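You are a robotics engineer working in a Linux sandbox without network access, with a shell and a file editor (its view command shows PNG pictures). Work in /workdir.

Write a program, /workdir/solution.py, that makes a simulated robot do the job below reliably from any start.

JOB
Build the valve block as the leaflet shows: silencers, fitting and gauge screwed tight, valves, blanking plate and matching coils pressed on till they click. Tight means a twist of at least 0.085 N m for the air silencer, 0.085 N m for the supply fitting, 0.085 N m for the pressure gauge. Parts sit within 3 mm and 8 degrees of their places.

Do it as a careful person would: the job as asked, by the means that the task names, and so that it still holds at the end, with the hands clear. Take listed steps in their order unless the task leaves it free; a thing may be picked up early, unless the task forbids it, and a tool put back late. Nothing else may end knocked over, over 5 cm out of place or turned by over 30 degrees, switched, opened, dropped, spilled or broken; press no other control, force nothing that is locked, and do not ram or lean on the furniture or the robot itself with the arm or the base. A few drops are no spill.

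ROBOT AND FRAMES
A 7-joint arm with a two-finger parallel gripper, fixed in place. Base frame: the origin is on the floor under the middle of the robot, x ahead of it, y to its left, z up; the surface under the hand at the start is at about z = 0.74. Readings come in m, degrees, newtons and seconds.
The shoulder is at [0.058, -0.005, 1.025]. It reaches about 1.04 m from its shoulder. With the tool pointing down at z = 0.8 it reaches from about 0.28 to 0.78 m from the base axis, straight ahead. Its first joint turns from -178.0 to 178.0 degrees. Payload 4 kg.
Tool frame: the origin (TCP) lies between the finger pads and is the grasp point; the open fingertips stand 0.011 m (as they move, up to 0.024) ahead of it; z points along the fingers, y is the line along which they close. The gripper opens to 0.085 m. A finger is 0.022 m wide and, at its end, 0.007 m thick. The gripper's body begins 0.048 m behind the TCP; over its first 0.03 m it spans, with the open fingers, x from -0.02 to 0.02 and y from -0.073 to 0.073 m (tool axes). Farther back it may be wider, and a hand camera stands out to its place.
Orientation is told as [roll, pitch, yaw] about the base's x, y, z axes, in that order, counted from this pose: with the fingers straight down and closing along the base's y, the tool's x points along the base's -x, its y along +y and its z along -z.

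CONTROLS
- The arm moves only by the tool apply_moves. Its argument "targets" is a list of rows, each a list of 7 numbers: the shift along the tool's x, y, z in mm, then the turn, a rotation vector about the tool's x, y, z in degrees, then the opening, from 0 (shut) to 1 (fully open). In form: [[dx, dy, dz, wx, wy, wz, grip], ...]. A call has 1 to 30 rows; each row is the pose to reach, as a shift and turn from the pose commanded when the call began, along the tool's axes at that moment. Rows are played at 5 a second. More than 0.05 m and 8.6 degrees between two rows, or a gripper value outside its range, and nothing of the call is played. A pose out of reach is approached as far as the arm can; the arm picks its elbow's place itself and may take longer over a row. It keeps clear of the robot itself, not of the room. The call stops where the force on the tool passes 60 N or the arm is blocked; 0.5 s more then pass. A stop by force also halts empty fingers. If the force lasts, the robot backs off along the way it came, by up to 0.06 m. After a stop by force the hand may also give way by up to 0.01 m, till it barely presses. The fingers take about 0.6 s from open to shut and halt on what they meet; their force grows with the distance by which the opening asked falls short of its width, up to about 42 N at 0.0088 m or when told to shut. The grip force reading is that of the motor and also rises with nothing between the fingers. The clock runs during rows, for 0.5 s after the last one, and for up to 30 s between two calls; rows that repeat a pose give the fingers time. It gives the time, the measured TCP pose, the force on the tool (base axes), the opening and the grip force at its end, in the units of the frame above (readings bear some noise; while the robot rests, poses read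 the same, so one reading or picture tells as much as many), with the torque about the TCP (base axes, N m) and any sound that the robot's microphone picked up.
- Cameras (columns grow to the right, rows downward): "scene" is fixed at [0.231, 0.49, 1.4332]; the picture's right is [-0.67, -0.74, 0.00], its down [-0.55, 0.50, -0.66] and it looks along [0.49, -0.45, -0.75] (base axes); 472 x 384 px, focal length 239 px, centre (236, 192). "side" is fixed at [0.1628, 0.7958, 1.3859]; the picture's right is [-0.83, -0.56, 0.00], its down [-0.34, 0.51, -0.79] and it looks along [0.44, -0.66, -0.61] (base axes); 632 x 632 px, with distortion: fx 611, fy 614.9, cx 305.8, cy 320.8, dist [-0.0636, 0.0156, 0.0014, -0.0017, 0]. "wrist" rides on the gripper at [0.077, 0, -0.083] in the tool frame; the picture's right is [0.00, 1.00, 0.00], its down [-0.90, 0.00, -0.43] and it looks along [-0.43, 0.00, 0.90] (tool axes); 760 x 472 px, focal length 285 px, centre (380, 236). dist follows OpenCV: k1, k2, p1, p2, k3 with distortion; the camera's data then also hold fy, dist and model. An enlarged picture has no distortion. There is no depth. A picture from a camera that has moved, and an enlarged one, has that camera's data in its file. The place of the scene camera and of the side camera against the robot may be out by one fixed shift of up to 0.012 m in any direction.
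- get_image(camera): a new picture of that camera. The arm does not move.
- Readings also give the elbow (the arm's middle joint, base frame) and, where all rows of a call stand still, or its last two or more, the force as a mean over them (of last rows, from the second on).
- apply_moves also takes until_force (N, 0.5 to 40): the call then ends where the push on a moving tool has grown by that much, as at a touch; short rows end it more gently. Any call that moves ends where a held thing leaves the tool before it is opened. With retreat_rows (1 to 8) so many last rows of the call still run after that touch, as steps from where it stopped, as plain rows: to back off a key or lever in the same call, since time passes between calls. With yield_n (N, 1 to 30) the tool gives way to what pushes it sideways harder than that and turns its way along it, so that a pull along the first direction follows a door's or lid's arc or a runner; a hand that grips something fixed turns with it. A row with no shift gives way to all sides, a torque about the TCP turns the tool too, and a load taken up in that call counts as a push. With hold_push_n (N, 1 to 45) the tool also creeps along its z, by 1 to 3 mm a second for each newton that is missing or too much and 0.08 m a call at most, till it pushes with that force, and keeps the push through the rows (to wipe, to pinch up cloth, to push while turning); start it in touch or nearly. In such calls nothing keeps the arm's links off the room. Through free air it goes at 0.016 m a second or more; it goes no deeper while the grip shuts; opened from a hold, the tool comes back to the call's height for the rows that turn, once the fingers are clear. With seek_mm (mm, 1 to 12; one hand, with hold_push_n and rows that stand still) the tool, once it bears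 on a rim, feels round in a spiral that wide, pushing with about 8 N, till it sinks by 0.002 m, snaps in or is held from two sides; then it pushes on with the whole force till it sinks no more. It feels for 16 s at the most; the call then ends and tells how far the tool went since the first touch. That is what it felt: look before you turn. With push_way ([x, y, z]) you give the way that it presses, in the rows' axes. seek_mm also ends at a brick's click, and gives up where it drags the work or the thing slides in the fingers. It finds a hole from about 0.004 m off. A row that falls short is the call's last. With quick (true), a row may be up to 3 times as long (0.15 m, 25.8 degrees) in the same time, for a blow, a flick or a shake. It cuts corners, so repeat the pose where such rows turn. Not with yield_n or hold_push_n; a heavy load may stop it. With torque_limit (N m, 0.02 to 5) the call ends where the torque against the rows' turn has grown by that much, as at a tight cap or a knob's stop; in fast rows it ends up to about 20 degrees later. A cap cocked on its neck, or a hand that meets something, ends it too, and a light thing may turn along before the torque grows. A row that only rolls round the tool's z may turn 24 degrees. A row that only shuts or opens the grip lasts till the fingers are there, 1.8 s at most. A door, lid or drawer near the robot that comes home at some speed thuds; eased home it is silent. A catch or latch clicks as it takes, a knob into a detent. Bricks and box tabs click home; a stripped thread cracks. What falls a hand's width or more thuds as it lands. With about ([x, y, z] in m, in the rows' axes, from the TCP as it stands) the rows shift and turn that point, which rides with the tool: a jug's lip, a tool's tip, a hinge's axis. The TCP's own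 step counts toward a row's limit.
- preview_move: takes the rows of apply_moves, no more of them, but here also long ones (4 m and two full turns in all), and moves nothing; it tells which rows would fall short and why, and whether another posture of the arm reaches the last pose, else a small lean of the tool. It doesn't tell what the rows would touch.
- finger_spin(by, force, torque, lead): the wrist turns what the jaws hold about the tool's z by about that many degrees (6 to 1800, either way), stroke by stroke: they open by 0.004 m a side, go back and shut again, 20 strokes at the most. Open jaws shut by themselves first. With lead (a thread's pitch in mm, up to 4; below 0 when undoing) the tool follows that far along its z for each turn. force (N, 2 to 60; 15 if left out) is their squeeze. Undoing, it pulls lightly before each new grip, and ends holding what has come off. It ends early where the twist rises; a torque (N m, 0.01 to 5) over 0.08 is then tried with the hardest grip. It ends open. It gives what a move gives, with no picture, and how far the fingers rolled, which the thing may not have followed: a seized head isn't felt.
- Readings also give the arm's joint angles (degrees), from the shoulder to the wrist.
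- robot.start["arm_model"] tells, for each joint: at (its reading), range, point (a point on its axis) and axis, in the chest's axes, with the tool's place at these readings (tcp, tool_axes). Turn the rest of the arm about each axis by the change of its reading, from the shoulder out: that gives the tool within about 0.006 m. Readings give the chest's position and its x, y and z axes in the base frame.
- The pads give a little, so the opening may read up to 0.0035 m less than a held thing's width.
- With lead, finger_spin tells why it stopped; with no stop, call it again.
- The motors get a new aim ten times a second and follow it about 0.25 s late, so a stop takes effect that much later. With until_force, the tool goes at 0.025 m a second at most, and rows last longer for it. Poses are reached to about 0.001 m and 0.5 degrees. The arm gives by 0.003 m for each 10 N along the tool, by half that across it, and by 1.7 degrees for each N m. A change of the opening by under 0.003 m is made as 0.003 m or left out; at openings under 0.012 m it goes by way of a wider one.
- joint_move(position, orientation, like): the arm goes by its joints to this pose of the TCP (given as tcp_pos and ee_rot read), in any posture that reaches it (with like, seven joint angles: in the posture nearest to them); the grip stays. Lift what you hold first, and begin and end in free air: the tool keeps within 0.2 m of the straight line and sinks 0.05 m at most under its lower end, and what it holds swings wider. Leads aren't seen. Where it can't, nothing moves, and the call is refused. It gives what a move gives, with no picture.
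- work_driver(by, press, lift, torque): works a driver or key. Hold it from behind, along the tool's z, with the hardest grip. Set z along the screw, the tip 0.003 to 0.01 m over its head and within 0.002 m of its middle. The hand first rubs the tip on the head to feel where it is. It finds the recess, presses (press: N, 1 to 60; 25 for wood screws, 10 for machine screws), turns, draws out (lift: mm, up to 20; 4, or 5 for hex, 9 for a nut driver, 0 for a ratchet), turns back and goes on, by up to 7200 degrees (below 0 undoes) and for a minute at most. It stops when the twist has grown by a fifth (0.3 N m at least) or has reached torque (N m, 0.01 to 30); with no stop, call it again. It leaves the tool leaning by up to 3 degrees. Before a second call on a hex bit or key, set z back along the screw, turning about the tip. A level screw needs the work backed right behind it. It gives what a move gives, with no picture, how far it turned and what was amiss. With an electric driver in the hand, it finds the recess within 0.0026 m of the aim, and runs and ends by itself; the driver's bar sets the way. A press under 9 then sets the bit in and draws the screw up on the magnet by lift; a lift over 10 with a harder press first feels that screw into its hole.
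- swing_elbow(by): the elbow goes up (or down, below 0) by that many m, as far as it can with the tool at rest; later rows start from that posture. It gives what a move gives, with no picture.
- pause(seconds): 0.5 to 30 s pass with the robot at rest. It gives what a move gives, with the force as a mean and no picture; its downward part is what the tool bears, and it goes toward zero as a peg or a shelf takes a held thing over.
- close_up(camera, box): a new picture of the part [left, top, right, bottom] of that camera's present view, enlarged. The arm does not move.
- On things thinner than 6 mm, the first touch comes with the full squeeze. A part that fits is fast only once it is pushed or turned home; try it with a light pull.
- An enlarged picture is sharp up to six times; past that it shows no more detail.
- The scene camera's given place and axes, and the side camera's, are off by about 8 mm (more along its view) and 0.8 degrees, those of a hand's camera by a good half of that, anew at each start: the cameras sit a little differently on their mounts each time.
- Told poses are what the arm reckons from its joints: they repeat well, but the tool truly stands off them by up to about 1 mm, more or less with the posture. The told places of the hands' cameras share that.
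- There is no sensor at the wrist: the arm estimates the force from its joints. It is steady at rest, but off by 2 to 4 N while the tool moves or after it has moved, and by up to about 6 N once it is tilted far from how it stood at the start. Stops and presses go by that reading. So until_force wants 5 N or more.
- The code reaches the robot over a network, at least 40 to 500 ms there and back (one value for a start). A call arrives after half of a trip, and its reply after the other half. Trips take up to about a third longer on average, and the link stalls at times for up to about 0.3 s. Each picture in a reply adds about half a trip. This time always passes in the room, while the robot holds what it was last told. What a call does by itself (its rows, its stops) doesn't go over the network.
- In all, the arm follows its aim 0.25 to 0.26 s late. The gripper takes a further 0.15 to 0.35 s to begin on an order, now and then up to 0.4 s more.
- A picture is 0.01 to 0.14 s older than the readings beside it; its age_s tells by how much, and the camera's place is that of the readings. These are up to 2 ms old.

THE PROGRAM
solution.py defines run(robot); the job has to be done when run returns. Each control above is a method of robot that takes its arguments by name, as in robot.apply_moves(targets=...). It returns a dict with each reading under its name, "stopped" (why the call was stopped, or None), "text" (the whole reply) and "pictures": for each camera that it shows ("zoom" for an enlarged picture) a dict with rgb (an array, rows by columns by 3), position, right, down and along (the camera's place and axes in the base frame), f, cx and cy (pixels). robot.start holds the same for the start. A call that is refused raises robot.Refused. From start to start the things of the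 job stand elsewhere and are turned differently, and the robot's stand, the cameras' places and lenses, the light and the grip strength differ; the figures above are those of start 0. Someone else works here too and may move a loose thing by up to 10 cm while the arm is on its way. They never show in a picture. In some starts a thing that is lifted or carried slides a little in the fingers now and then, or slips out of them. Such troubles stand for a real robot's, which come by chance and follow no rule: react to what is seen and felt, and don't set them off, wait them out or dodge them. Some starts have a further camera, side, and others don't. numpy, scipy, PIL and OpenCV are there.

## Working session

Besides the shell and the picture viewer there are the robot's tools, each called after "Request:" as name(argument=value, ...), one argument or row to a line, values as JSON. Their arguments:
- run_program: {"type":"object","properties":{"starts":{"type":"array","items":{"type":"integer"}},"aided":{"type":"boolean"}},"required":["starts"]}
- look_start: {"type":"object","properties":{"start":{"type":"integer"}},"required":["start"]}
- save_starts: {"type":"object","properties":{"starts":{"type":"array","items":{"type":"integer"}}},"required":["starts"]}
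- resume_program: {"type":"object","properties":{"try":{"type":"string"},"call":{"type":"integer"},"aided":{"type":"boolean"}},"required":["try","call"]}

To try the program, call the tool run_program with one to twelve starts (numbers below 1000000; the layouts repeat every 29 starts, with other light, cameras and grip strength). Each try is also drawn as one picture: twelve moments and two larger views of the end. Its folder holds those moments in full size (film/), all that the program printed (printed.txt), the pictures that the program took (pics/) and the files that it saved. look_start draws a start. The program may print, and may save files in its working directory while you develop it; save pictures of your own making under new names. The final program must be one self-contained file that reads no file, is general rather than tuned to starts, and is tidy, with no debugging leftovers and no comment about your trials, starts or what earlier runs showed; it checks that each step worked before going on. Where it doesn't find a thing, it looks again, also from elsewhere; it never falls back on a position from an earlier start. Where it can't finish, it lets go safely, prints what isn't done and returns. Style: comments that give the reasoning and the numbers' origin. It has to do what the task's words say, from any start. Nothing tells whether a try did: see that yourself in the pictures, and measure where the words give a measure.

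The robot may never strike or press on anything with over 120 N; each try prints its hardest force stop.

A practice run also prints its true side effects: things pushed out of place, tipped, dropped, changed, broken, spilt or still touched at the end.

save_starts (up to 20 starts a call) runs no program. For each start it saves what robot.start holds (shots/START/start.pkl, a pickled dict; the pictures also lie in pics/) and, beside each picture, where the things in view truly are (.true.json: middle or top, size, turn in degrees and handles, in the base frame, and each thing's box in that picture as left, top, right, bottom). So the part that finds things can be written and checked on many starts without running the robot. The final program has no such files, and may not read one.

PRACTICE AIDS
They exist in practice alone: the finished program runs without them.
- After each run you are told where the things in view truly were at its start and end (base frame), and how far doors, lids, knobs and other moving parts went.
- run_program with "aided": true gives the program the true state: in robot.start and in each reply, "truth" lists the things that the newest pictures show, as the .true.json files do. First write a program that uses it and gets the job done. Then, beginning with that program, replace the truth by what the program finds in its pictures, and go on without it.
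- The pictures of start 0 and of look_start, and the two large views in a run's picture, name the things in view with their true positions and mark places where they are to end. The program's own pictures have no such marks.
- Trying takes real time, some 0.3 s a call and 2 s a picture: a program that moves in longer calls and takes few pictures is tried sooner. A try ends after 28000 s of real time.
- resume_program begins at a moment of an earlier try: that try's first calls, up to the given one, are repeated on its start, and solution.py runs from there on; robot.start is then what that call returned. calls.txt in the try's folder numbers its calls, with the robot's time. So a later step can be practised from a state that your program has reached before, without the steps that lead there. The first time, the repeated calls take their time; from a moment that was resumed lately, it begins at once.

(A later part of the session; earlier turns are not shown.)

```bash
cd /workdir; cat > tab.py <<'E'
import json,glob,sys,pickle
def things(s):
    out={}
    for f in sorted(glob.glob(f'shots/{s}/pics/*.true.json')):
        for t in json.load(open(f))['things']:
            out[(t['name'],tuple(t['centre']))]=t
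    return list(out.values())
if __name__=='__main__':
  for s in map(int,sys.argv[1:]):
    d=pickle.load(open(f'shots/{s}/start.pkl','rb'))
    print('== start',s,d['tcp_pos'],d['chest position'],{c:(p['rgb'].shape[:2],p['f'],p.get('dist') is not None) for c,p in d['pictures'].items()})
    for t in things(s):
        if 'module' in t['name'] or 'label' in t['name']: continue
        print('  ',t['name'],t['centre'],t['yaw'],t['tilt'],t['size'] if s<2 else '', [k for k in t if k not in('name','centre','yaw','tilt','size','box','foot_top_z')] or '')
E
python3 tab.py $(seq 0 28)
```

```text
== start 0 [0.4537, -0.2993, 1.0362] [-0.0, -0.0001, 1.0248] {'scene': ((384, 472), 239.3, False), 'wrist': ((472, 760), 285.1, False), 'side': ((632, 632), 611.0, True)}
   valve manifold [0.631, 0.19, 0.756] 46.0 0 [0.26, 0.093, 0.032] 
   air silencer [0.612, 0.355, 0.748] -112.0 94 [0.02, 0.017, 0.042] 
   air silencer [0.648, 0.559, 0.748] 143.0 94 [0.02, 0.017, 0.042] 
   supply fitting [0.548, 0.348, 0.749] 96.0 90 [0.021, 0.018, 0.036] 
   pressure gauge [0.566, 0.559, 0.76] -76.0 90 [0.04, 0.04, 0.052] 
   blue valve [0.743, -0.219, 0.75] -105.0 90 [0.02, 0.076, 0.065] 
   red valve [0.625, -0.168, 0.751] -139.0 102 [0.02, 0.076, 0.065] 
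   yellow valve [0.862, -0.08, 0.75] 175.0 90 [0.02, 0.076, 0.065] 
   blanking plate [0.678, -0.022, 0.759] -90.0 0 [0.02, 0.076, 0.024] 
   blue solenoid coil [0.563, -0.062, 0.753] -53.0 0 [0.025, 0.025, 0.026] 
   red solenoid coil [0.536, 0.024, 0.753] 11.0 0 [0.025, 0.025, 0.026] 
   yellow solenoid coil [0.593, 0.022, 0.753] 118.0 0 [0.025, 0.025, 0.026] 
== start 1 [0.4383, -0.3218, 0.9904] [-0.0, 0.0, 1.0248] {'scene': ((384, 472), 227.0, False), 'wrist': ((472, 760), 285.1, False), 'side': ((632, 632), 586.0, True)}
   valve manifold [0.697, 0.125, 0.756] 85.0 0 [0.26, 0.093, 0.032] 
   air silencer [0.55, 0.505, 0.748] -169.0 94 [0.02, 0.017, 0.042] 
   air silencer [0.846, 0.408, 0.748] 58.0 94 [0.02, 0.017, 0.042] 
   supply fitting [0.6, 0.272, 0.749] 7.0 90 [0.021, 0.018, 0.036] 
   pressure gauge [0.699, 0.513, 0.76] 73.0 90 [0.04, 0.04, 0.052] 
   blue valve [0.686, -0.324, 0.75] -94.0 90 [0.02, 0.076, 0.065] 
   red valve [0.571, -0.057, 0.75] 35.0 90 [0.02, 0.076, 0.065] 
   yellow valve [0.556, 0.122, 0.75] 33.0 90 [0.02, 0.076, 0.065] 
   blanking plate [0.793, -0.189, 0.752] 149.0 0 [0.02, 0.076, 0.024] 
   blue solenoid coil [0.541, -0.163, 0.753] 22.0 0 [0.025, 0.025, 0.026] 
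   red solenoid coil [0.604, -0.261, 0.753] 154.0 0 [0.025, 0.025, 0.026] 
   yellow solenoid coil [0.548, -0.261, 0.753] 73.0 0 [0.025, 0.025, 0.026] 
   valve holder [0.678, -0.145, 0.747] -90.0 0 [0.184, 0.08, 0.015] 
== start 2 [0.4473, -0.2827, 1.0706] [0.0, 0.0001, 1.0247] {'scene': ((384, 472), 178.0, False), 'wrist': ((472, 760), 285.1, False), 'side': ((632, 632), 692.2, True)}
   valve manifold [0.673, 0.047, 0.756] -100.0 0  
   air silencer [0.696, 0.331, 0.748] -91.0 94  
   air silencer [0.535, 0.178, 0.748] 109.0 94  
   supply fitting [0.538, 0.076, 0.749] -130.0 90  
   pressure gauge [0.582, 0.381, 0.76] 79.0 90  
   blue valve [0.769, -0.409, 0.75] 20.0 90  
   red valve [0.53, -0.107, 0.75] -114.0 90  
   yellow valve [0.569, -0.194, 0.75] -2.0 90  
   blanking plate [0.531, -0.284, 0.752] 117.0 0  
   blue solenoid coil [0.527, 0.122, 0.753] -111.0 0  
   red solenoid coil [0.539, 0.003, 0.753] 21.0 0  
   yellow solenoid coil [0.483, -0.212, 0.753] -85.0 0  
   valve holder [0.678, -0.245, 0.747] -90.0 0  
== start 3 [0.467, -0.2775, 1.0125] [0.0, -0.0001, 1.0249] {'scene': ((384, 472), 203.3, False), 'wrist': ((472, 760), 285.1, False), 'side': ((632, 632), 547.0, True)}
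   valve manifold [0.648, 0.02, 0.756] -90.0 0  
   air silencer [0.668, 0.277, 0.748] -177.0 94  
   air silencer [0.718, 0.324, 0.748] -36.0 94  
   supply fitting [0.511, 0.227, 0.749] 165.0 90  
   pressure gauge [0.797, 0.332, 0.76] -11.0 90  
   blue valve [0.624, -0.16, 0.779] -45.0 0  
   red valve [0.545, -0.22, 0.773] -4.0 0  
   yellow valve [0.527, 0.126, 0.75] -95.0 90  
   blanking plate [0.503, -0.058, 0.752] -39.0 0  
   blue solenoid coil [0.524, -0.418, 0.753] -148.0 0  
   red solenoid coil [0.738, -0.3, 0.753] -89.0 0  
   yellow solenoid coil [0.561, 0.04, 0.753] 96.0 0  
   valve holder [0.631, -0.243, 0.747] -89.0 0  
== start 4 [0.2973, 0.307, 1.0464] [0.0001, -0.0, 1.0248] {'scene': ((384, 472), 182.9, False), 'wrist': ((472, 760), 285.1, False), 'side': ((632, 632), 665.2, True)}
   valve manifold [0.649, 0.166, 0.756] -93.0 0  
   air silencer [0.566, 0.502, 0.748] 61.0 94  
   air silencer [0.481, 0.313, 0.748] 3.0 94  
   supply fitting [0.556, 0.246, 0.749] 55.0 90  
   pressure gauge [0.47, 0.25, 0.76] 88.0 90  
   blue valve [0.473, 0.104, 0.75] -16.0 90  
   red valve [0.645, -0.223, 0.75] -48.0 90  
   yellow valve [0.531, -0.009, 0.75] 139.0 90  
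   blanking plate [0.526, -0.105, 0.752] -121.0 0  
   blue solenoid coil [0.555, 0.112, 0.753] 46.0 0  
   red solenoid coil [0.736, -0.15, 0.753] 179.0 0  
   yellow solenoid coil [0.525, 0.195, 0.753] -103.0 0  
   fitting holder [0.593, 0.41, 0.747] -90.0 0  
== start 5 [0.0727, 0.4536, 1.035] [0.0, 0.0001, 1.0248] {'scene': ((384, 472), 166.0, False), 'wrist': ((472, 760), 285.1, False), 'side': ((632, 632), 747.9, True)}
   valve manifold [0.412, 0.5, 0.756] -44.0 0  
   air silencer [0.232, 0.52, 0.748] 85.0 94  
   air silencer [0.307, 0.417, 0.748] -84.0 94  
   supply fitting [0.151, 0.753, 0.749] 57.0 90  
   pressure gauge [0.232, 0.713, 0.76] 153.0 90  
   blue valve [0.669, 0.188, 0.754] -64.0 79  
   red valve [0.576, 0.09, 0.75] 62.0 90  
   yellow valve [0.642, 0.326, 0.755] 63.0 78  
   blanking plate [0.367, 0.393, 0.752] -40.0 0  
   blue solenoid coil [0.228, 0.431, 0.753] 141.0 0  
   red solenoid coil [0.459, 0.24, 0.753] 144.0 0  
   yellow solenoid coil [0.378, 0.316, 0.753] -159.0 0  
   fitting holder [0.2, 0.638, 0.747] -45.0 0  
== start 6 [0.4901, 0.3254, 0.9993] [-0.0001, -0.0001, 1.0246] {'scene': ((384, 472), 206.2, False), 'wrist': ((472, 760), 285.1, False), 'side': ((632, 632), 605.1, True)}
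   valve manifold [0.648, 0.15, 0.756] -87.0 0  
   air silencer [0.508, 0.222, 0.748] -79.0 94  
   air silencer [0.496, 0.411, 0.748] -7.0 94  
   supply fitting [0.482, 0.079, 0.749] -57.0 90  
   pressure gauge [0.534, 0.151, 0.76] -107.0 90  
   blue valve [0.706, -0.124, 0.751] -20.0 99  
   red valve [0.628, -0.262, 0.755] -91.0 79  
   yellow valve [0.53, -0.008, 0.75] 167.0 90  
   blanking plate [0.49, -0.149, 0.752] 17.0 0  
   blue solenoid coil [0.517, -0.293, 0.753] -87.0 0  
   red solenoid coil [0.541, -0.225, 0.753] 113.0 0  
   yellow solenoid coil [0.783, -0.27, 0.753] -120.0 0  
   fitting holder [0.593, 0.36, 0.747] -90.0 0  
   valve block leaflet [0.822, 0.147, 0.873] -90.0 0  
== start 7 [0.4844, -0.2461, 0.9885] [0.0, 0.0001, 1.0248] {'scene': ((384, 472), 232.4, False), 'wrist': ((472, 760), 285.1, False), 'side': ((632, 632), 618.5, True)}
   valve manifold [0.666, 0.146, 0.756] -90.0 0  
   air silencer [0.541, 0.372, 0.748] -102.0 94  
   air silencer [0.496, 0.208, 0.748] -57.0 94  
   supply fitting [0.552, 0.283, 0.749] 127.0 90  
   pressure gauge [0.572, 0.199, 0.76] -15.0 90  
   blue valve [0.853, -0.155, 0.75] 42.0 90  
   red valve [0.545, -0.206, 0.75] -9.0 90  
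   yellow valve [0.546, -0.104, 0.75] -169.0 90  
   blanking plate [0.76, -0.301, 0.752] -22.0 0  
   blue solenoid coil [0.568, 0.109, 0.753] 39.0 0  
   red solenoid coil [0.549, 0.035, 0.753] -6.0 0  
   yellow solenoid coil [0.547, -0.028, 0.753] 97.0 0  
   valve holder [0.678, -0.145, 0.747] -90.0 0  
== start 8 [0.4239, 0.1779, 1.0733] [0.0, 0.0, 1.0247] {'scene': ((384, 472), 206.0, False), 'wrist': ((472, 760), 285.1, False), 'side': ((632, 632), 809.7, True)}
   valve manifold [0.649, 0.119, 0.756] -92.0 0  
   air silencer [0.479, 0.131, 0.748] 108.0 94  
   air silencer [0.465, 0.059, 0.748] 7.0 94  
   supply fitting [0.544, 0.476, 0.749] 53.0 90  
   pressure gauge [0.512, 0.214, 0.76] 155.0 90  
   blue valve [0.511, -0.253, 0.75] -52.0 90  
   red valve [0.53, -0.133, 0.75] 57.0 90  
   yellow valve [0.637, -0.34, 0.75] -62.0 90  
   blanking plate [0.778, -0.2, 0.752] 148.0 0  
   blue solenoid coil [0.488, -0.008, 0.753] 37.0 0  
   red solenoid coil [0.554, 0.108, 0.753] -149.0 0  
   yellow solenoid coil [0.568, 0.029, 0.753] 6.0 0  
   fitting holder [0.593, 0.36, 0.747] -90.0 0  
== start 9 [0.4553, -0.0675, 1.0424] [0.0001, 0.0, 1.025] {'scene': ((384, 472), 217.9, False), 'wrist': ((472, 760), 285.1, False), 'side': ((632, 632), 769.7, True)}
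   valve manifold [0.476, 0.198, 0.756] -78.0 0  
   air silencer [0.623, 0.322, 0.748] 155.0 94  
   air silencer [0.424, 0.382, 0.748] 54.0 94  
   supply fitting [0.586, 0.221, 0.749] -118.0 90  
   pressure gauge [0.592, 0.511, 0.755] 91.0 66  
   blue valve [0.484, 0.006, 0.75] -6.0 90  
   red valve [0.437, -0.121, 0.75] 167.0 90  
   yellow valve [0.607, 0.069, 0.75] -132.0 90  
   blanking plate [0.499, -0.137, 0.752] -2.0 0  
   blue solenoid coil [0.551, -0.243, 0.753] 77.0 0  
   red solenoid coil [0.638, -0.238, 0.753] 18.0 0  
   yellow solenoid coil [0.391, -0.021, 0.753] 0.0 0  
   valve holder [0.578, -0.095, 0.747] -90.0 0  
== start 10 [0.5114, -0.1831, 1.0309] [0.0001, 0.0, 1.0248] {'scene': ((384, 472), 193.2, False), 'wrist': ((472, 760), 285.1, False), 'side': ((632, 632), 597.2, True)}
   valve manifold [0.734, 0.058, 0.756] -89.0 0  
   air silencer [0.632, 0.075, 0.748] -155.0 94  
   air silencer [0.587, 0.317, 0.748] 144.0 94  
   supply fitting [0.574, 0.082, 0.749] 91.0 90  
   pressure gauge [0.644, -0.018, 0.76] -81.0 90  
   blue valve [0.604, -0.323, 0.75] -156.0 90  
   red valve [0.725, -0.297, 0.757] -89.0 73  
   yellow valve [0.59, 0.184, 0.75] 78.0 90  
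   blanking plate [0.872, -0.304, 0.752] 51.0 0  
   blue solenoid coil [0.576, -0.092, 0.753] 34.0 0  
   red solenoid coil [0.595, -0.235, 0.753] -115.0 0  
   yellow solenoid coil [0.584, -0.168, 0.753] -151.0 0  
   valve holder [0.728, -0.195, 0.747] -90.0 0  
== start 11 [0.5371, 0.0832, 0.993] [-0.0001, -0.0, 1.0249] {'scene': ((384, 472), 198.8, False), 'wrist': ((472, 760), 285.1, False), 'side': ((632, 632), 809.7, True)}
   valve manifold [0.655, 0.21, 0.756] -89.0 0  
   air silencer [0.506, 0.377, 0.748] 12.0 94  
   air silencer [0.723, 0.527, 0.748] 173.0 94  
   supply fitting [0.607, 0.391, 0.749] 157.0 90  
   pressure gauge [0.512, 0.278, 0.76] 10.0 90  
   blue valve [0.56, 0.09, 0.75] -171.0 90  
   red valve [0.489, -0.195, 0.75] 92.0 90  
   yellow valve [0.712, -0.054, 0.773] 162.0 0  
   blanking plate [0.465, 0.101, 0.752] 65.0 0  
   blue solenoid coil [0.714, -0.133, 0.753] -159.0 0  
   red solenoid coil [0.477, -0.107, 0.753] 31.0 0  
   yellow solenoid coil [0.519, 0.186, 0.753] -50.0 0  
   valve holder [0.628, -0.045, 0.747] -90.0 0  
   valve block leaflet [0.818, 0.224, 0.873] -90.0 0  
== start 12 [0.3075, 0.3066, 1.0587] [-0.0, 0.0001, 1.0248] {'scene': ((384, 472), 158.2, False), 'wrist': ((472, 760), 285.1, False), 'side': ((632, 632), 624.8, True)}
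   valve manifold [0.592, 0.34, 0.756] -91.0 0  
   air silencer [0.523, 0.667, 0.748] 162.0 94  
   air silencer [0.473, 0.681, 0.748] -7.0 94  
   supply fitting [0.434, 0.544, 0.749] -77.0 90  
   pressure gauge [0.485, 0.398, 0.76] 9.0 90  
   blue valve [0.42, 0.312, 0.75] -175.0 90  
   red valve [0.723, -0.066, 0.75] 74.0 90  
   yellow valve [0.659, 0.031, 0.755] -12.0 78  
   blanking plate [0.498, 0.14, 0.752] -176.0 0  
   blue solenoid coil [0.642, -0.12, 0.753] 69.0 0  
   red solenoid coil [0.496, -0.001, 0.753] -88.0 0  
   yellow solenoid coil [0.409, -0.028, 0.753] -52.0 0  
== start 13 [0.5005, -0.2135, 1.0523] [-0.0001, 0.0, 1.0249] {'scene': ((384, 472), 197.9, False), 'wrist': ((472, 760), 285.1, False), 'side': ((632, 632), 621.3, True)}
   valve manifold [0.647, 0.148, 0.756] -92.0 0  
   air silencer [0.48, 0.305, 0.748] 34.0 94  
   air silencer [0.686, 0.361, 0.748] 162.0 94  
   supply fitting [0.509, 0.145, 0.749] -44.0 90  
   pressure gauge [0.743, 0.489, 0.76] 57.0 90  
   blue valve [0.505, -0.119, 0.75] 168.0 90  
   red valve [0.531, -0.246, 0.75] -105.0 90  
   yellow valve [0.556, 0.121, 0.75] -27.0 90  
   blanking plate [0.469, 0.063, 0.752] 147.0 0  
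   blue solenoid coil [0.558, 0.22, 0.753] 179.0 0  
   red solenoid coil [0.527, 0.016, 0.753] -175.0 0  
   yellow solenoid coil [0.46, -0.024, 0.753] -125.0 0  
   valve holder [0.628, -0.095, 0.747] -90.0 0  
== start 14 [0.4805, 0.2542, 1.0618] [0.0, 0.0, 1.025] {'scene': ((384, 472), 177.8, False), 'wrist': ((472, 760), 285.1, False), 'side': ((632, 632), 809.7, True)}
   valve manifold [0.586, 0.02, 0.756] -90.0 0  
   air silencer [0.47, 0.154, 0.748] 146.0 94  
   air silencer [0.423, 0.273, 0.748] 148.0 94  
   supply fitting [0.392, -0.001, 0.749] 96.0 90  
   pressure gauge [0.67, 0.31, 0.76] 161.0 90  
   blue valve [0.469, -0.41, 0.75] 119.0 90  
   red valve [0.69, -0.359, 0.75] 176.0 90  
   yellow valve [0.49, -0.179, 0.75] 134.0 90  
   blanking plate [0.463, 0.035, 0.752] -45.0 0  
   blue solenoid coil [0.428, -0.089, 0.753] -62.0 0  
   red solenoid coil [0.445, -0.324, 0.753] -32.0 0  
   yellow solenoid coil [0.494, -0.314, 0.753] -110.0 0  
   fitting holder [0.543, 0.26, 0.747] -90.0 0  
   valve block leaflet [0.761, 0.048, 0.873] -88.0 0  
== start 15 [0.3342, 0.2604, 1.0338] [-0.0, -0.0001, 1.0246] {'scene': ((384, 472), 179.0, False), 'wrist': ((472, 760), 285.1, False), 'side': ((632, 632), 704.3, True)}
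   valve manifold [0.595, 0.203, 0.756] -92.0 0  
   air silencer [0.51, 0.286, 0.748] 18.0 94  
   air silencer [0.443, 0.179, 0.748] -28.0 94  
   supply fitting [0.473, 0.07, 0.749] 110.0 90  
   pressure gauge [0.552, 0.554, 0.76] 31.0 90  
   blue valve [0.773, -0.155, 0.75] -5.0 90  
   red valve [0.455, -0.087, 0.75] -84.0 90  
   yellow valve [0.467, -0.245, 0.75] -42.0 90  
   blanking plate [0.418, 0.082, 0.752] -6.0 0  
   blue solenoid coil [0.679, -0.15, 0.753] -2.0 0  
   red solenoid coil [0.573, -0.253, 0.753] 25.0 0  
   yellow solenoid coil [0.472, 0.009, 0.753] 70.0 0  
   fitting holder [0.543, 0.41, 0.747] -90.0 0  
== start 16 [0.4287, -0.2721, 1.0938] [-0.0, -0.0001, 1.0246] {'scene': ((384, 472), 238.6, False), 'wrist': ((472, 760), 285.1, False), 'side': ((632, 632), 756.1, True)}
   valve manifold [0.699, 0.179, 0.756] -87.0 0  
   air silencer [0.617, 0.523, 0.748] -57.0 94  
   air silencer [0.606, 0.16, 0.748] 147.0 94  
   supply fitting [0.545, 0.163, 0.749] 152.0 90  
   pressure gauge [0.538, 0.292, 0.76] 13.0 90  
   blue valve [0.846, -0.174, 0.75] -168.0 90  
   red valve [0.636, -0.181, 0.779] 30.0 0  
   yellow valve [0.661, -0.025, 0.779] -86.0 0  
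   blanking plate [0.571, -0.005, 0.752] -160.0 0  
   blue solenoid coil [0.51, -0.093, 0.753] -53.0 0  
   red solenoid coil [0.657, -0.285, 0.753] 9.0 0  
   yellow solenoid coil [0.601, 0.067, 0.753] -156.0 0  
== start 17 [0.3959, 0.2477, 0.996] [0.0001, 0.0, 1.0249] {'scene': ((384, 472), 230.1, False), 'wrist': ((472, 760), 285.1, False), 'side': ((632, 632), 809.7, True)}
   valve manifold [0.557, 0.225, 0.756] -45.0 0  
   air silencer [0.447, 0.501, 0.748] 162.0 94  
   air silencer [0.304, 0.249, 0.748] 80.0 94  
   supply fitting [0.412, 0.527, 0.749] 34.0 90  
   pressure gauge [0.409, 0.211, 0.76] -9.0 90  
   blue valve [0.43, 0.107, 0.75] -168.0 90  
   red valve [0.729, -0.077, 0.752] -130.0 105  
   yellow valve [0.557, 0.032, 0.75] 24.0 90  
   blanking plate [0.935, -0.021, 0.752] 106.0 0  
   blue solenoid coil [0.763, -0.171, 0.753] -57.0 0  
   red solenoid coil [0.655, -0.042, 0.753] 119.0 0  
   yellow solenoid coil [0.475, -0.009, 0.753] -89.0 0  
   fitting holder [0.342, 0.356, 0.747] -45.0 0  
   valve block leaflet [0.71, 0.317, 0.873] -45.0 0  
== start 18 [0.4978, 0.0252, 1.0108] [-0.0002, 0.0, 1.0248] {'scene': ((384, 472), 226.8, False), 'wrist': ((472, 760), 285.1, False), 'side': ((632, 632), 730.6, True)}
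   valve manifold [0.694, 0.084, 0.756] -91.0 0  
   air silencer [0.685, 0.451, 0.748] 72.0 94  
   air silencer [0.731, 0.279, 0.748] 93.0 94  
   supply fitting [0.552, 0.259, 0.749] 159.0 90  
   pressure gauge [0.529, 0.072, 0.76] -120.0 90  
   blue valve [0.532, -0.036, 0.75] -100.0 90  
   red valve [0.557, -0.222, 0.75] 126.0 90  
   yellow valve [0.716, -0.352, 0.75] 79.0 90  
   blanking plate [0.681, -0.149, 0.759] -93.0 0  
   blue solenoid coil [0.568, 0.151, 0.753] 94.0 0  
   red solenoid coil [0.513, -0.113, 0.753] -35.0 0  
   yellow solenoid coil [0.577, -0.119, 0.753] -171.0 0  
   valve holder [0.68, -0.172, 0.747] -93.0 0  
   fitting holder [0.643, 0.31, 0.747] -90.0 0  
   valve block leaflet [0.863, 0.118, 0.873] -90.0 0  
== start 19 [0.4881, -0.1459, 1.0033] [-0.0001, 0.0, 1.0249] {'scene': ((384, 472), 193.6, False), 'wrist': ((472, 760), 285.1, False), 'side': ((632, 632), 805.6, True)}
   valve manifold [0.688, 0.101, 0.756] -85.0 0  
   air silencer [0.727, 0.325, 0.748] 37.0 94  
   air silencer [0.61, 0.426, 0.748] -127.0 94  
   supply fitting [0.665, 0.37, 0.749] 102.0 90  
   pressure gauge [0.57, 0.063, 0.76] 175.0 90  
   blue valve [0.819, -0.308, 0.75] -73.0 90  
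   red valve [0.547, -0.334, 0.75] -89.0 90  
   yellow valve [0.545, -0.139, 0.75] 166.0 90  
   blanking plate [0.503, 0.097, 0.752] -3.0 0  
   blue solenoid coil [0.621, -0.355, 0.753] 9.0 0  
   red solenoid coil [0.521, -0.033, 0.753] -171.0 0  
   yellow solenoid coil [0.572, -0.048, 0.753] 155.0 0  
   valve holder [0.678, -0.195, 0.747] -90.0 0  
== start 20 [0.4313, 0.055, 1.0537] [-0.0001, 0.0001, 1.025] {'scene': ((384, 472), 228.4, False), 'wrist': ((472, 760), 285.1, False), 'side': ((632, 632), 706.1, True)}
   valve manifold [0.576, 0.153, 0.756] -89.0 0  
   air silencer [0.411, 0.279, 0.748] -84.0 94  
   air silencer [0.423, 0.218, 0.748] -91.0 94  
   supply fitting [0.471, 0.275, 0.749] -23.0 90  
   pressure gauge [0.574, 0.491, 0.76] 26.0 90  
   blue valve [0.513, -0.076, 0.75] -171.0 90  
   red valve [0.454, -0.048, 0.75] -61.0 90  
   yellow valve [0.447, -0.279, 0.75] 41.0 90  
   blanking plate [0.712, -0.281, 0.752] 120.0 0  
   blue solenoid coil [0.411, 0.07, 0.753] -129.0 0  
   red solenoid coil [0.484, -0.135, 0.753] -150.0 0  
   yellow solenoid coil [0.446, 0.159, 0.753] -55.0 0  
   valve holder [0.6, -0.125, 0.747] -81.0 0  
   valve block leaflet [0.775, 0.125, 0.873] -90.0 0  
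   fitting holder [0.543, 0.36, 0.747] -90.0 0  
== start 21 [0.5421, -0.0358, 0.9886] [0.0, 0.0, 1.0248] {'scene': ((384, 472), 221.0, False), 'wrist': ((472, 760), 285.1, False), 'side': ((632, 632), 751.3, True)}
   valve manifold [0.62, 0.18, 0.756] -95.0 0  
   air silencer [0.64, 0.543, 0.748] 80.0 94  
   air silencer [0.476, 0.349, 0.748] 147.0 94  
   supply fitting [0.445, 0.181, 0.749] -33.0 90  
   pressure gauge [0.762, 0.43, 0.76] 106.0 90  
   blue valve [0.553, -0.246, 0.75] -24.0 90  
   red valve [0.76, -0.16, 0.75] -153.0 90  
   yellow valve [0.59, 0.028, 0.763] -77.0 51  
   blanking plate [0.478, -0.133, 0.752] -173.0 0  
   blue solenoid coil [0.529, 0.245, 0.753] -158.0 0  
   red solenoid coil [0.522, 0.142, 0.753] 104.0 0  
   yellow solenoid coil [0.529, -0.139, 0.753] -7.0 0  
   valve holder [0.628, -0.095, 0.747] -90.0 0  
   valve block leaflet [0.804, 0.162, 0.873] -89.0 0  
== start 22 [0.3704, 0.2995, 1.0554] [-0.0001, -0.0001, 1.025] {'scene': ((384, 472), 219.7, False), 'wrist': ((472, 760), 285.1, False), 'side': ((632, 632), 665.6, True)}
   valve manifold [0.648, 0.064, 0.756] -88.0 0  
   air silencer [0.643, 0.432, 0.748] -123.0 94  
   air silencer [0.471, 0.108, 0.748] -130.0 94  
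   supply fitting [0.668, 0.3, 0.749] -39.0 90  
   pressure gauge [0.549, 0.135, 0.76] 53.0 90  
   blue valve [0.441, -0.164, 0.75] 120.0 90  
   red valve [0.552, -0.315, 0.75] -37.0 90  
   yellow valve [0.507, -0.025, 0.75] 9.0 90  
   blanking plate [0.804, -0.256, 0.752] -67.0 0  
   blue solenoid coil [0.52, -0.224, 0.753] -13.0 0  
   red solenoid coil [0.779, -0.188, 0.753] 53.0 0  
   yellow solenoid coil [0.724, -0.288, 0.753] -33.0 0  
   fitting holder [0.625, 0.365, 0.747] -114.0 0  
== start 23 [0.4257, -0.1481, 1.0746] [0.0001, -0.0001, 1.0249] {'scene': ((384, 472), 228.7, False), 'wrist': ((472, 760), 285.1, False), 'side': ((632, 632), 620.2, True)}
   valve manifold [0.645, 0.186, 0.756] -85.0 0  
   air silencer [0.484, 0.28, 0.748] -67.0 94  
   air silencer [0.542, 0.289, 0.748] -26.0 94  
   supply fitting [0.497, 0.169, 0.749] -153.0 90  
   pressure gauge [0.723, 0.467, 0.76] 54.0 90  
   blue valve [0.682, -0.021, 0.75] 165.0 90  
   red valve [0.764, -0.26, 0.75] 42.0 90  
   yellow valve [0.495, -0.075, 0.75] 63.0 90  
   blanking plate [0.465, 0.051, 0.752] -106.0 0  
   blue solenoid coil [0.518, -0.02, 0.753] -90.0 0  
   red solenoid coil [0.551, 0.149, 0.753] -142.0 0  
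   yellow solenoid coil [0.489, -0.169, 0.753] -36.0 0  
   valve holder [0.628, -0.095, 0.747] -90.0 0  
== start 24 [0.4781, -0.2588, 0.9965] [0.0, -0.0001, 1.0249] {'scene': ((384, 472), 179.0, False), 'wrist': ((472, 760), 285.1, False), 'side': ((632, 632), 579.9, True)}
   valve manifold [0.748, 0.053, 0.756] -85.0 0  
   air silencer [0.768, 0.359, 0.748] 42.0 94  
   air silencer [0.638, 0.003, 0.748] -103.0 94  
   supply fitting [0.609, 0.26, 0.749] -144.0 90  
   pressure gauge [0.652, 0.395, 0.76] 156.0 90  
   blue valve [0.899, -0.22, 0.75] -31.0 90  
   red valve [0.617, -0.107, 0.75] 120.0 90  
   yellow valve [0.834, -0.356, 0.75] -158.0 90  
   blanking plate [0.598, 0.105, 0.752] 128.0 0  
   blue solenoid coil [0.591, -0.309, 0.753] 50.0 0  
   red solenoid coil [0.579, -0.226, 0.753] 121.0 0  
   yellow solenoid coil [0.65, -0.25, 0.753] -29.0 0  
   valve holder [0.728, -0.195, 0.747] -90.0 0  
== start 25 [0.5066, -0.1972, 1.0455] [0.0, -0.0001, 1.0248] {'scene': ((384, 472), 217.9, False), 'wrist': ((472, 760), 285.1, False), 'side': ((632, 632), 621.0, True)}
   valve manifold [0.746, 0.026, 0.756] -86.0 0  
   air silencer [0.807, 0.374, 0.748] -111.0 94  
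   air silencer [0.589, 0.262, 0.748] 151.0 94  
   supply fitting [0.561, -0.056, 0.749] -8.0 90  
   pressure gauge [0.61, 0.355, 0.76] -89.0 90  
   blue valve [0.816, -0.284, 0.752] 1.0 105  
   red valve [0.592, -0.151, 0.75] -55.0 90  
   yellow valve [0.651, -0.292, 0.75] -4.0 90  
   blanking plate [0.602, 0.036, 0.752] 103.0 0  
   blue solenoid coil [0.559, -0.299, 0.753] -93.0 0  
   red solenoid coil [0.842, -0.402, 0.753] 40.0 0  
   yellow solenoid coil [0.626, -0.38, 0.753] 44.0 0  
   valve holder [0.746, -0.222, 0.747] -89.0 0  
== start 26 [0.4521, -0.083, 1.0467] [-0.0001, 0.0, 1.0246] {'scene': ((384, 472), 185.1, False), 'wrist': ((472, 760), 285.1, False), 'side': ((632, 632), 619.1, True)}
   valve manifold [0.636, 0.12, 0.756] -90.0 0  
   air silencer [0.694, 0.382, 0.748] 5.0 94  
   air silencer [0.621, 0.48, 0.748] -154.0 94  
   supply fitting [0.659, 0.282, 0.749] 170.0 90  
   pressure gauge [0.538, 0.251, 0.76] -47.0 90  
   blue valve [0.51, -0.029, 0.75] 107.0 90  
   red valve [0.508, -0.322, 0.75] 55.0 90  
   yellow valve [0.508, 0.122, 0.75] -157.0 90  
   blanking plate [0.757, -0.167, 0.752] 7.0 0  
   blue solenoid coil [0.673, -0.283, 0.753] 33.0 0  
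   red solenoid coil [0.514, -0.191, 0.753] 146.0 0  
   yellow solenoid coil [0.508, -0.125, 0.753] -120.0 0  
   valve holder [0.628, -0.145, 0.747] -90.0 0  
== start 27 [0.3505, -0.2975, 1.0797] [0.0001, -0.0001, 1.0247] {'scene': ((384, 472), 192.9, False), 'wrist': ((472, 760), 285.1, False), 'side': ((632, 632), 746.2, True)}
   valve manifold [0.701, 0.012, 0.756] -89.0 0  
   air silencer [0.704, 0.36, 0.748] -52.0 94  
   air silencer [0.602, 0.046, 0.748] -149.0 94  
   supply fitting [0.726, 0.234, 0.749] 164.0 90  
   pressure gauge [0.543, 0.115, 0.76] 148.0 90  
   blue valve [0.579, -0.054, 0.75] 31.0 90  
   red valve [0.535, -0.418, 0.75] 142.0 90  
   yellow valve [0.493, -0.023, 0.75] -122.0 90  
   blanking plate [0.681, -0.254, 0.759] -86.0 0  
   blue solenoid coil [0.774, -0.287, 0.753] 133.0 0  
   red solenoid coil [0.517, -0.141, 0.753] 134.0 0  
   yellow solenoid coil [0.577, -0.18, 0.753] -53.0 0  
== start 28 [0.4614, 0.2873, 1.018] [0.0001, 0.0001, 1.0247] {'scene': ((384, 472), 204.0, False), 'wrist': ((472, 760), 285.1, False), 'side': ((632, 632), 624.2, True)}
   valve manifold [0.686, 0.17, 0.756] -90.0 0  
   air silencer [0.728, 0.364, 0.748] -167.0 94  
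   air silencer [0.604, 0.269, 0.748] -174.0 94  
   supply fitting [0.554, 0.336, 0.749] 177.0 90  
   pressure gauge [0.561, 0.11, 0.76] 5.0 90  
   blue valve [0.8, -0.168, 0.75] -131.0 90  
   red valve [0.593, -0.134, 0.75] -79.0 90  
   yellow valve [0.663, -0.257, 0.75] -36.0 90  
   blanking plate [0.581, 0.195, 0.752] 60.0 0  
   blue solenoid coil [0.59, -0.032, 0.753] -106.0 0  
   red solenoid coil [0.588, 0.028, 0.753] 145.0 0  
   yellow solenoid coil [0.568, -0.239, 0.753] 22.0 0  
   fitting holder [0.643, 0.41, 0.747] -90.0 0  
   valve block leaflet [0.865, 0.267, 0.873] -91.0 0  
```

```bash
cd /workdir; mkdir -p v; cat > sheet.py <<'E'
import sys,cv2,numpy as np
def sheet(files,out,cols=3,w=None,labels=None):
    ims=[cv2.imread(f) if isinstance(f,str) else f for f in files]
    if w: ims=[cv2.resize(i,(w,int(i.shape[0]*w/i.shape[1])),interpolation=cv2.INTER_AREA if i.shape[1]>w else cv2.INTER_CUBIC) for i in ims]
    H=max(i.shape[0] for i in ims);W=max(i.shape[1] for i in ims)
    rows=(len(ims)+cols-1)//cols
    S=np.zeros((H*rows,W*cols,3),np.uint8)
    for k,i in enumerate(ims):
        i=i.copy()
        lab=labels[k] if labels else (files[k][-30:] if isinstance(files[k],str) else str(k))
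        cv2.putText(i,lab,(4,14),0,0.45,(0,255,255),1)
        S[k//cols*H:k//cols*H+i.shape[0],k%cols*W:k%cols*W+i.shape[1]]=i
    cv2.imwrite(out,S)
if __name__=='__main__':
    sheet(sys.argv[4:],sys.argv[1],int(sys.argv[2]),int(sys.argv[3]) or None)
E
python3 sheet.py v/a.png 3 0 shots/{3,5,9,16,17,21}/pics/000_side.png; python3 sheet.py v/b.png 2 0 shots/{6,11,14,18,20,21}/pics/000_wrist.png; for s in $(seq 29 39); do ls shots/$s/pics | grep -c side; done; python3 tab.py 29 30
```

```text
3
3
3
3
3
3
3
3
3
3
3
== start 29 [0.5283, -0.1263, 1.0157] [-0.0001, -0.0, 1.0248] {'scene': ((384, 472), 185.9, False), 'wrist': ((472, 760), 285.1, False), 'side': ((632, 632), 809.7, True)}
   valve manifold [0.631, 0.19, 0.756] 46.0 0  
   air silencer [0.612, 0.355, 0.748] -112.0 94  
   air silencer [0.648, 0.559, 0.748] 143.0 94  
   supply fitting [0.548, 0.348, 0.749] 96.0 90  
   pressure gauge [0.566, 0.559, 0.76] -76.0 90  
   blue valve [0.743, -0.219, 0.75] -105.0 90  
   red valve [0.625, -0.168, 0.751] -139.0 102  
   yellow valve [0.862, -0.08, 0.75] 175.0 90  
   blanking plate [0.678, -0.022, 0.759] -90.0 0  
   blue solenoid coil [0.563, -0.062, 0.753] -53.0 0  
   red solenoid coil [0.536, 0.024, 0.753] 11.0 0  
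   yellow solenoid coil [0.593, 0.022, 0.753] 118.0 0  
   valve holder [0.678, -0.045, 0.747] -90.0 0  
== start 30 [0.3235, 0.3265, 0.9978] [0.0001, 0.0, 1.0248] {'scene': ((384, 472), 214.7, False), 'wrist': ((472, 760), 285.1, False), 'side': ((632, 632), 694.3, True)}
   valve manifold [0.697, 0.125, 0.756] 85.0 0  
   air silencer [0.55, 0.505, 0.748] -169.0 94  
   air silencer [0.846, 0.408, 0.748] 58.0 94  
   supply fitting [0.6, 0.272, 0.749] 7.0 90  
   pressure gauge [0.699, 0.513, 0.76] 73.0 90  
   blue valve [0.686, -0.324, 0.75] -94.0 90  
   red valve [0.571, -0.057, 0.75] 35.0 90  
   yellow valve [0.556, 0.122, 0.75] 33.0 90  
   blanking plate [0.793, -0.189, 0.752] 149.0 0  
   blue solenoid coil [0.541, -0.163, 0.753] 22.0 0  
   red solenoid coil [0.604, -0.261, 0.753] 154.0 0  
   yellow solenoid coil [0.548, -0.261, 0.753] 73.0 0  
   fitting holder [0.643, 0.36, 0.747] -90.0 0  
```

View /workdir/v/a.png

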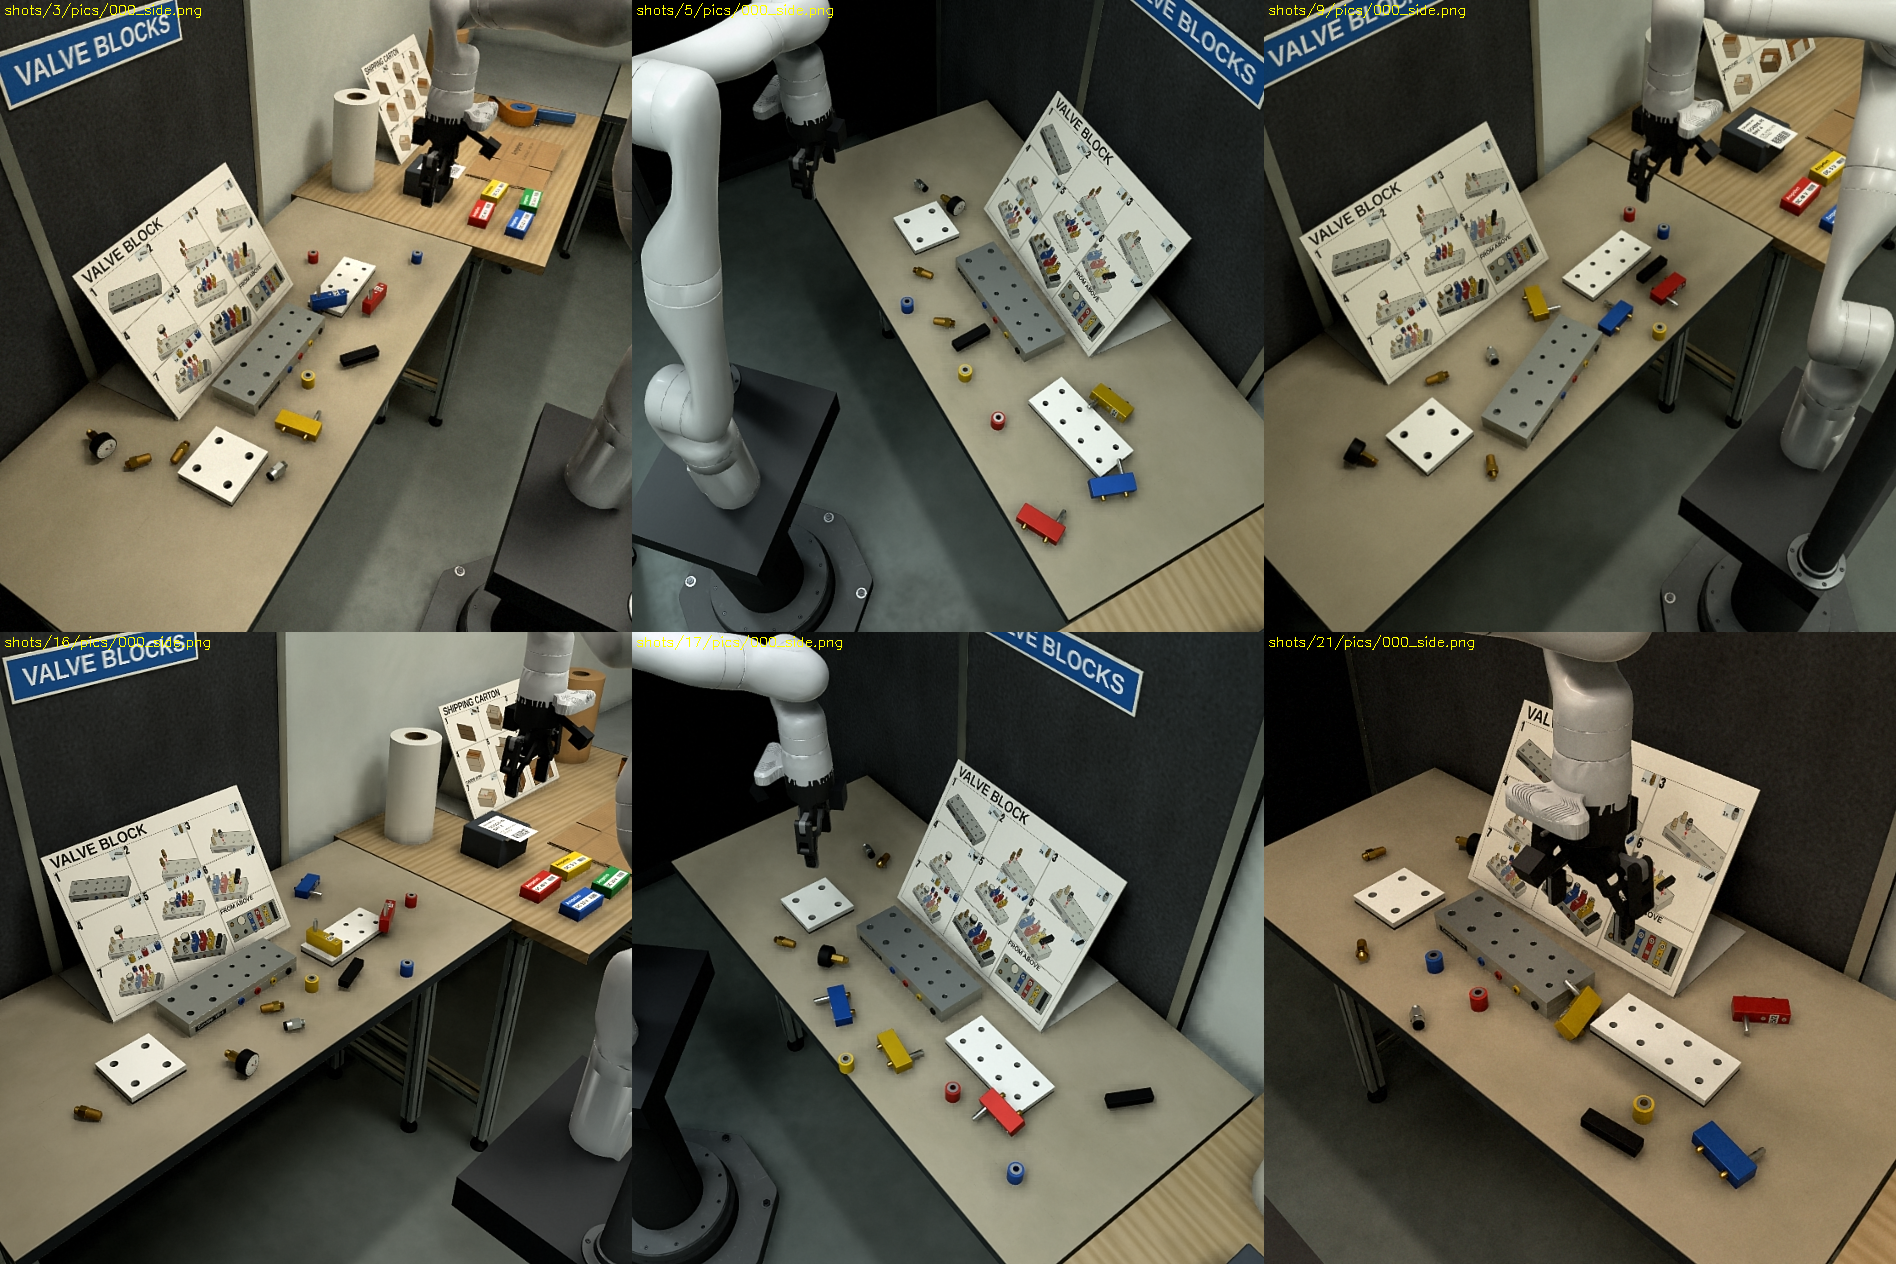

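View /workdir/v/b.png

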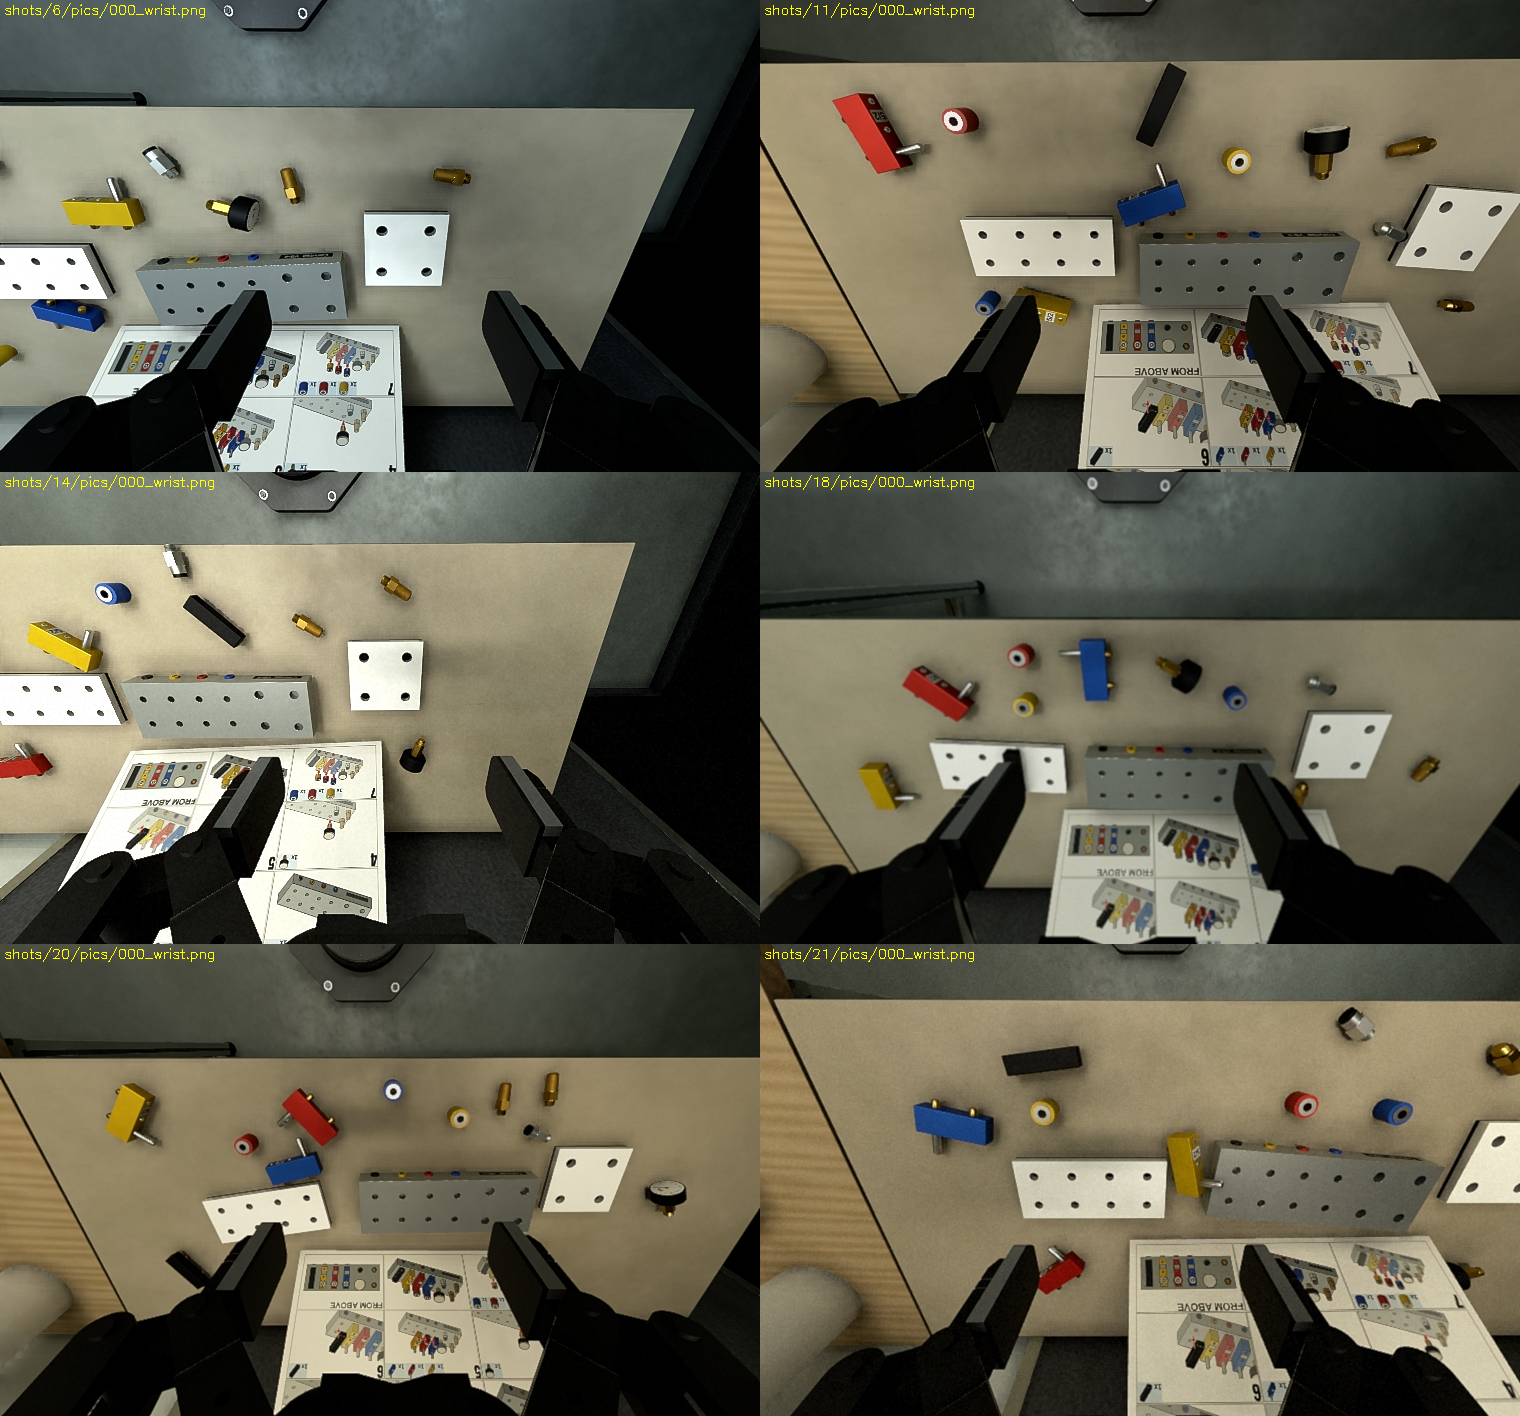

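```bash
cd /workdir; cat > base.py <<'E'
import numpy as np, time, math, cv2, json, pickle
from scipy.spatial.transform import Rotation as Rot
R0=np.diag([-1.,1,-1])
def rpy2R(r): return Rot.from_euler('xyz',r,degrees=True).as_matrix()@R0
def R2rpy(R): return Rot.from_matrix(R@R0.T).as_euler('xyz',degrees=True)
class Arm:
    def __init__(s,robot):
        s.r=robot; s.last=robot.start
        s.p=np.array(robot.start['tcp_pos'],float); s.R=rpy2R(robot.start['ee_rot']); s.g=1.0
    def go(s,p=None,R=None,g=None,step=0.04,astep=7.5,hold=0,**kw):
        p=s.p if p is None else np.array(p,float); R=s.R if R is None else R; g=s.g if g is None else g
        rv=Rot.from_matrix(s.R.T@R).as_rotvec(degrees=True); d=s.R.T@(p-s.p)
        n=max(1,int(np.ceil(max(np.linalg.norm(d)/step,np.linalg.norm(rv)/astep))))
        if n+hold>30:
            Rm=s.R@Rot.from_rotvec(rv/2,degrees=True).as_matrix()
            s.go((s.p+p)/2,Rm,g,step,astep,0,**kw); return s.go(p,R,g,step,astep,hold,**kw)
        rows=[[*(d*1000*k/n),*(rv*k/n),g] for k in range(1,n+1)]
        rows+=[rows[-1]]*hold
        r=s.r.apply_moves(targets=[[float(x) for x in q] for q in rows],**kw)
        s.p,s.R,s.g,s.last=p,R,g,r
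        return r
E
cat > ex1.py <<'E'
def run(robot):
    a=Arm(robot)
    print([k for k in dir(robot) if not k.startswith('_')])
    print(robot.start.get('truth'))
    a.go([0.5,0.1,1.03]); 
    r=a.go([0.60,0.15,0.97],rpy2R([0,-25,0]))
    print(r['text']); print(r.keys(), r['pictures'].keys())
    t=time.time(); r=robot.get_image(camera='wrist'); print(r['text'],time.time()-t); print(r.keys())
    r=robot.close_up(camera='wrist',box=[200,100,560,400]); print(r['text']); print({k:v for k,v in r['pictures']['zoom'].items() if k!='rgb'},r['pictures']['zoom']['rgb'].shape)
    r=a.go([0.64,0.15,1.08],rpy2R([0,-15,0]))
    r=robot.get_image(camera='wrist')
    for box in ([230,60,530,330],[250,100,400,200],[380,100,530,200],[250,180,400,280],[380,180,530,280]):
        r=robot.close_up(camera='wrist',box=box); print(r['text']); print({k:v for k,v in r['pictures']['zoom'].items() if k!='rgb'},r['pictures']['zoom']['rgb'].shape)
    r=robot.close_up(camera='side',box=[0,130,280,410]); print(r['text']); print({k:v for k,v in r['pictures']['zoom'].items() if k!='rgb'},r['pictures']['zoom']['rgb'].shape)
    r=robot.close_up(camera='scene',box=[100,100,300,300]); print(r['text']); print({k:v for k,v in r['pictures']['zoom'].items() if k!='rgb'},r['pictures']['zoom']['rgb'].shape)
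E
cat base.py ex1.py > solution.py
```

```text
(no output)
```

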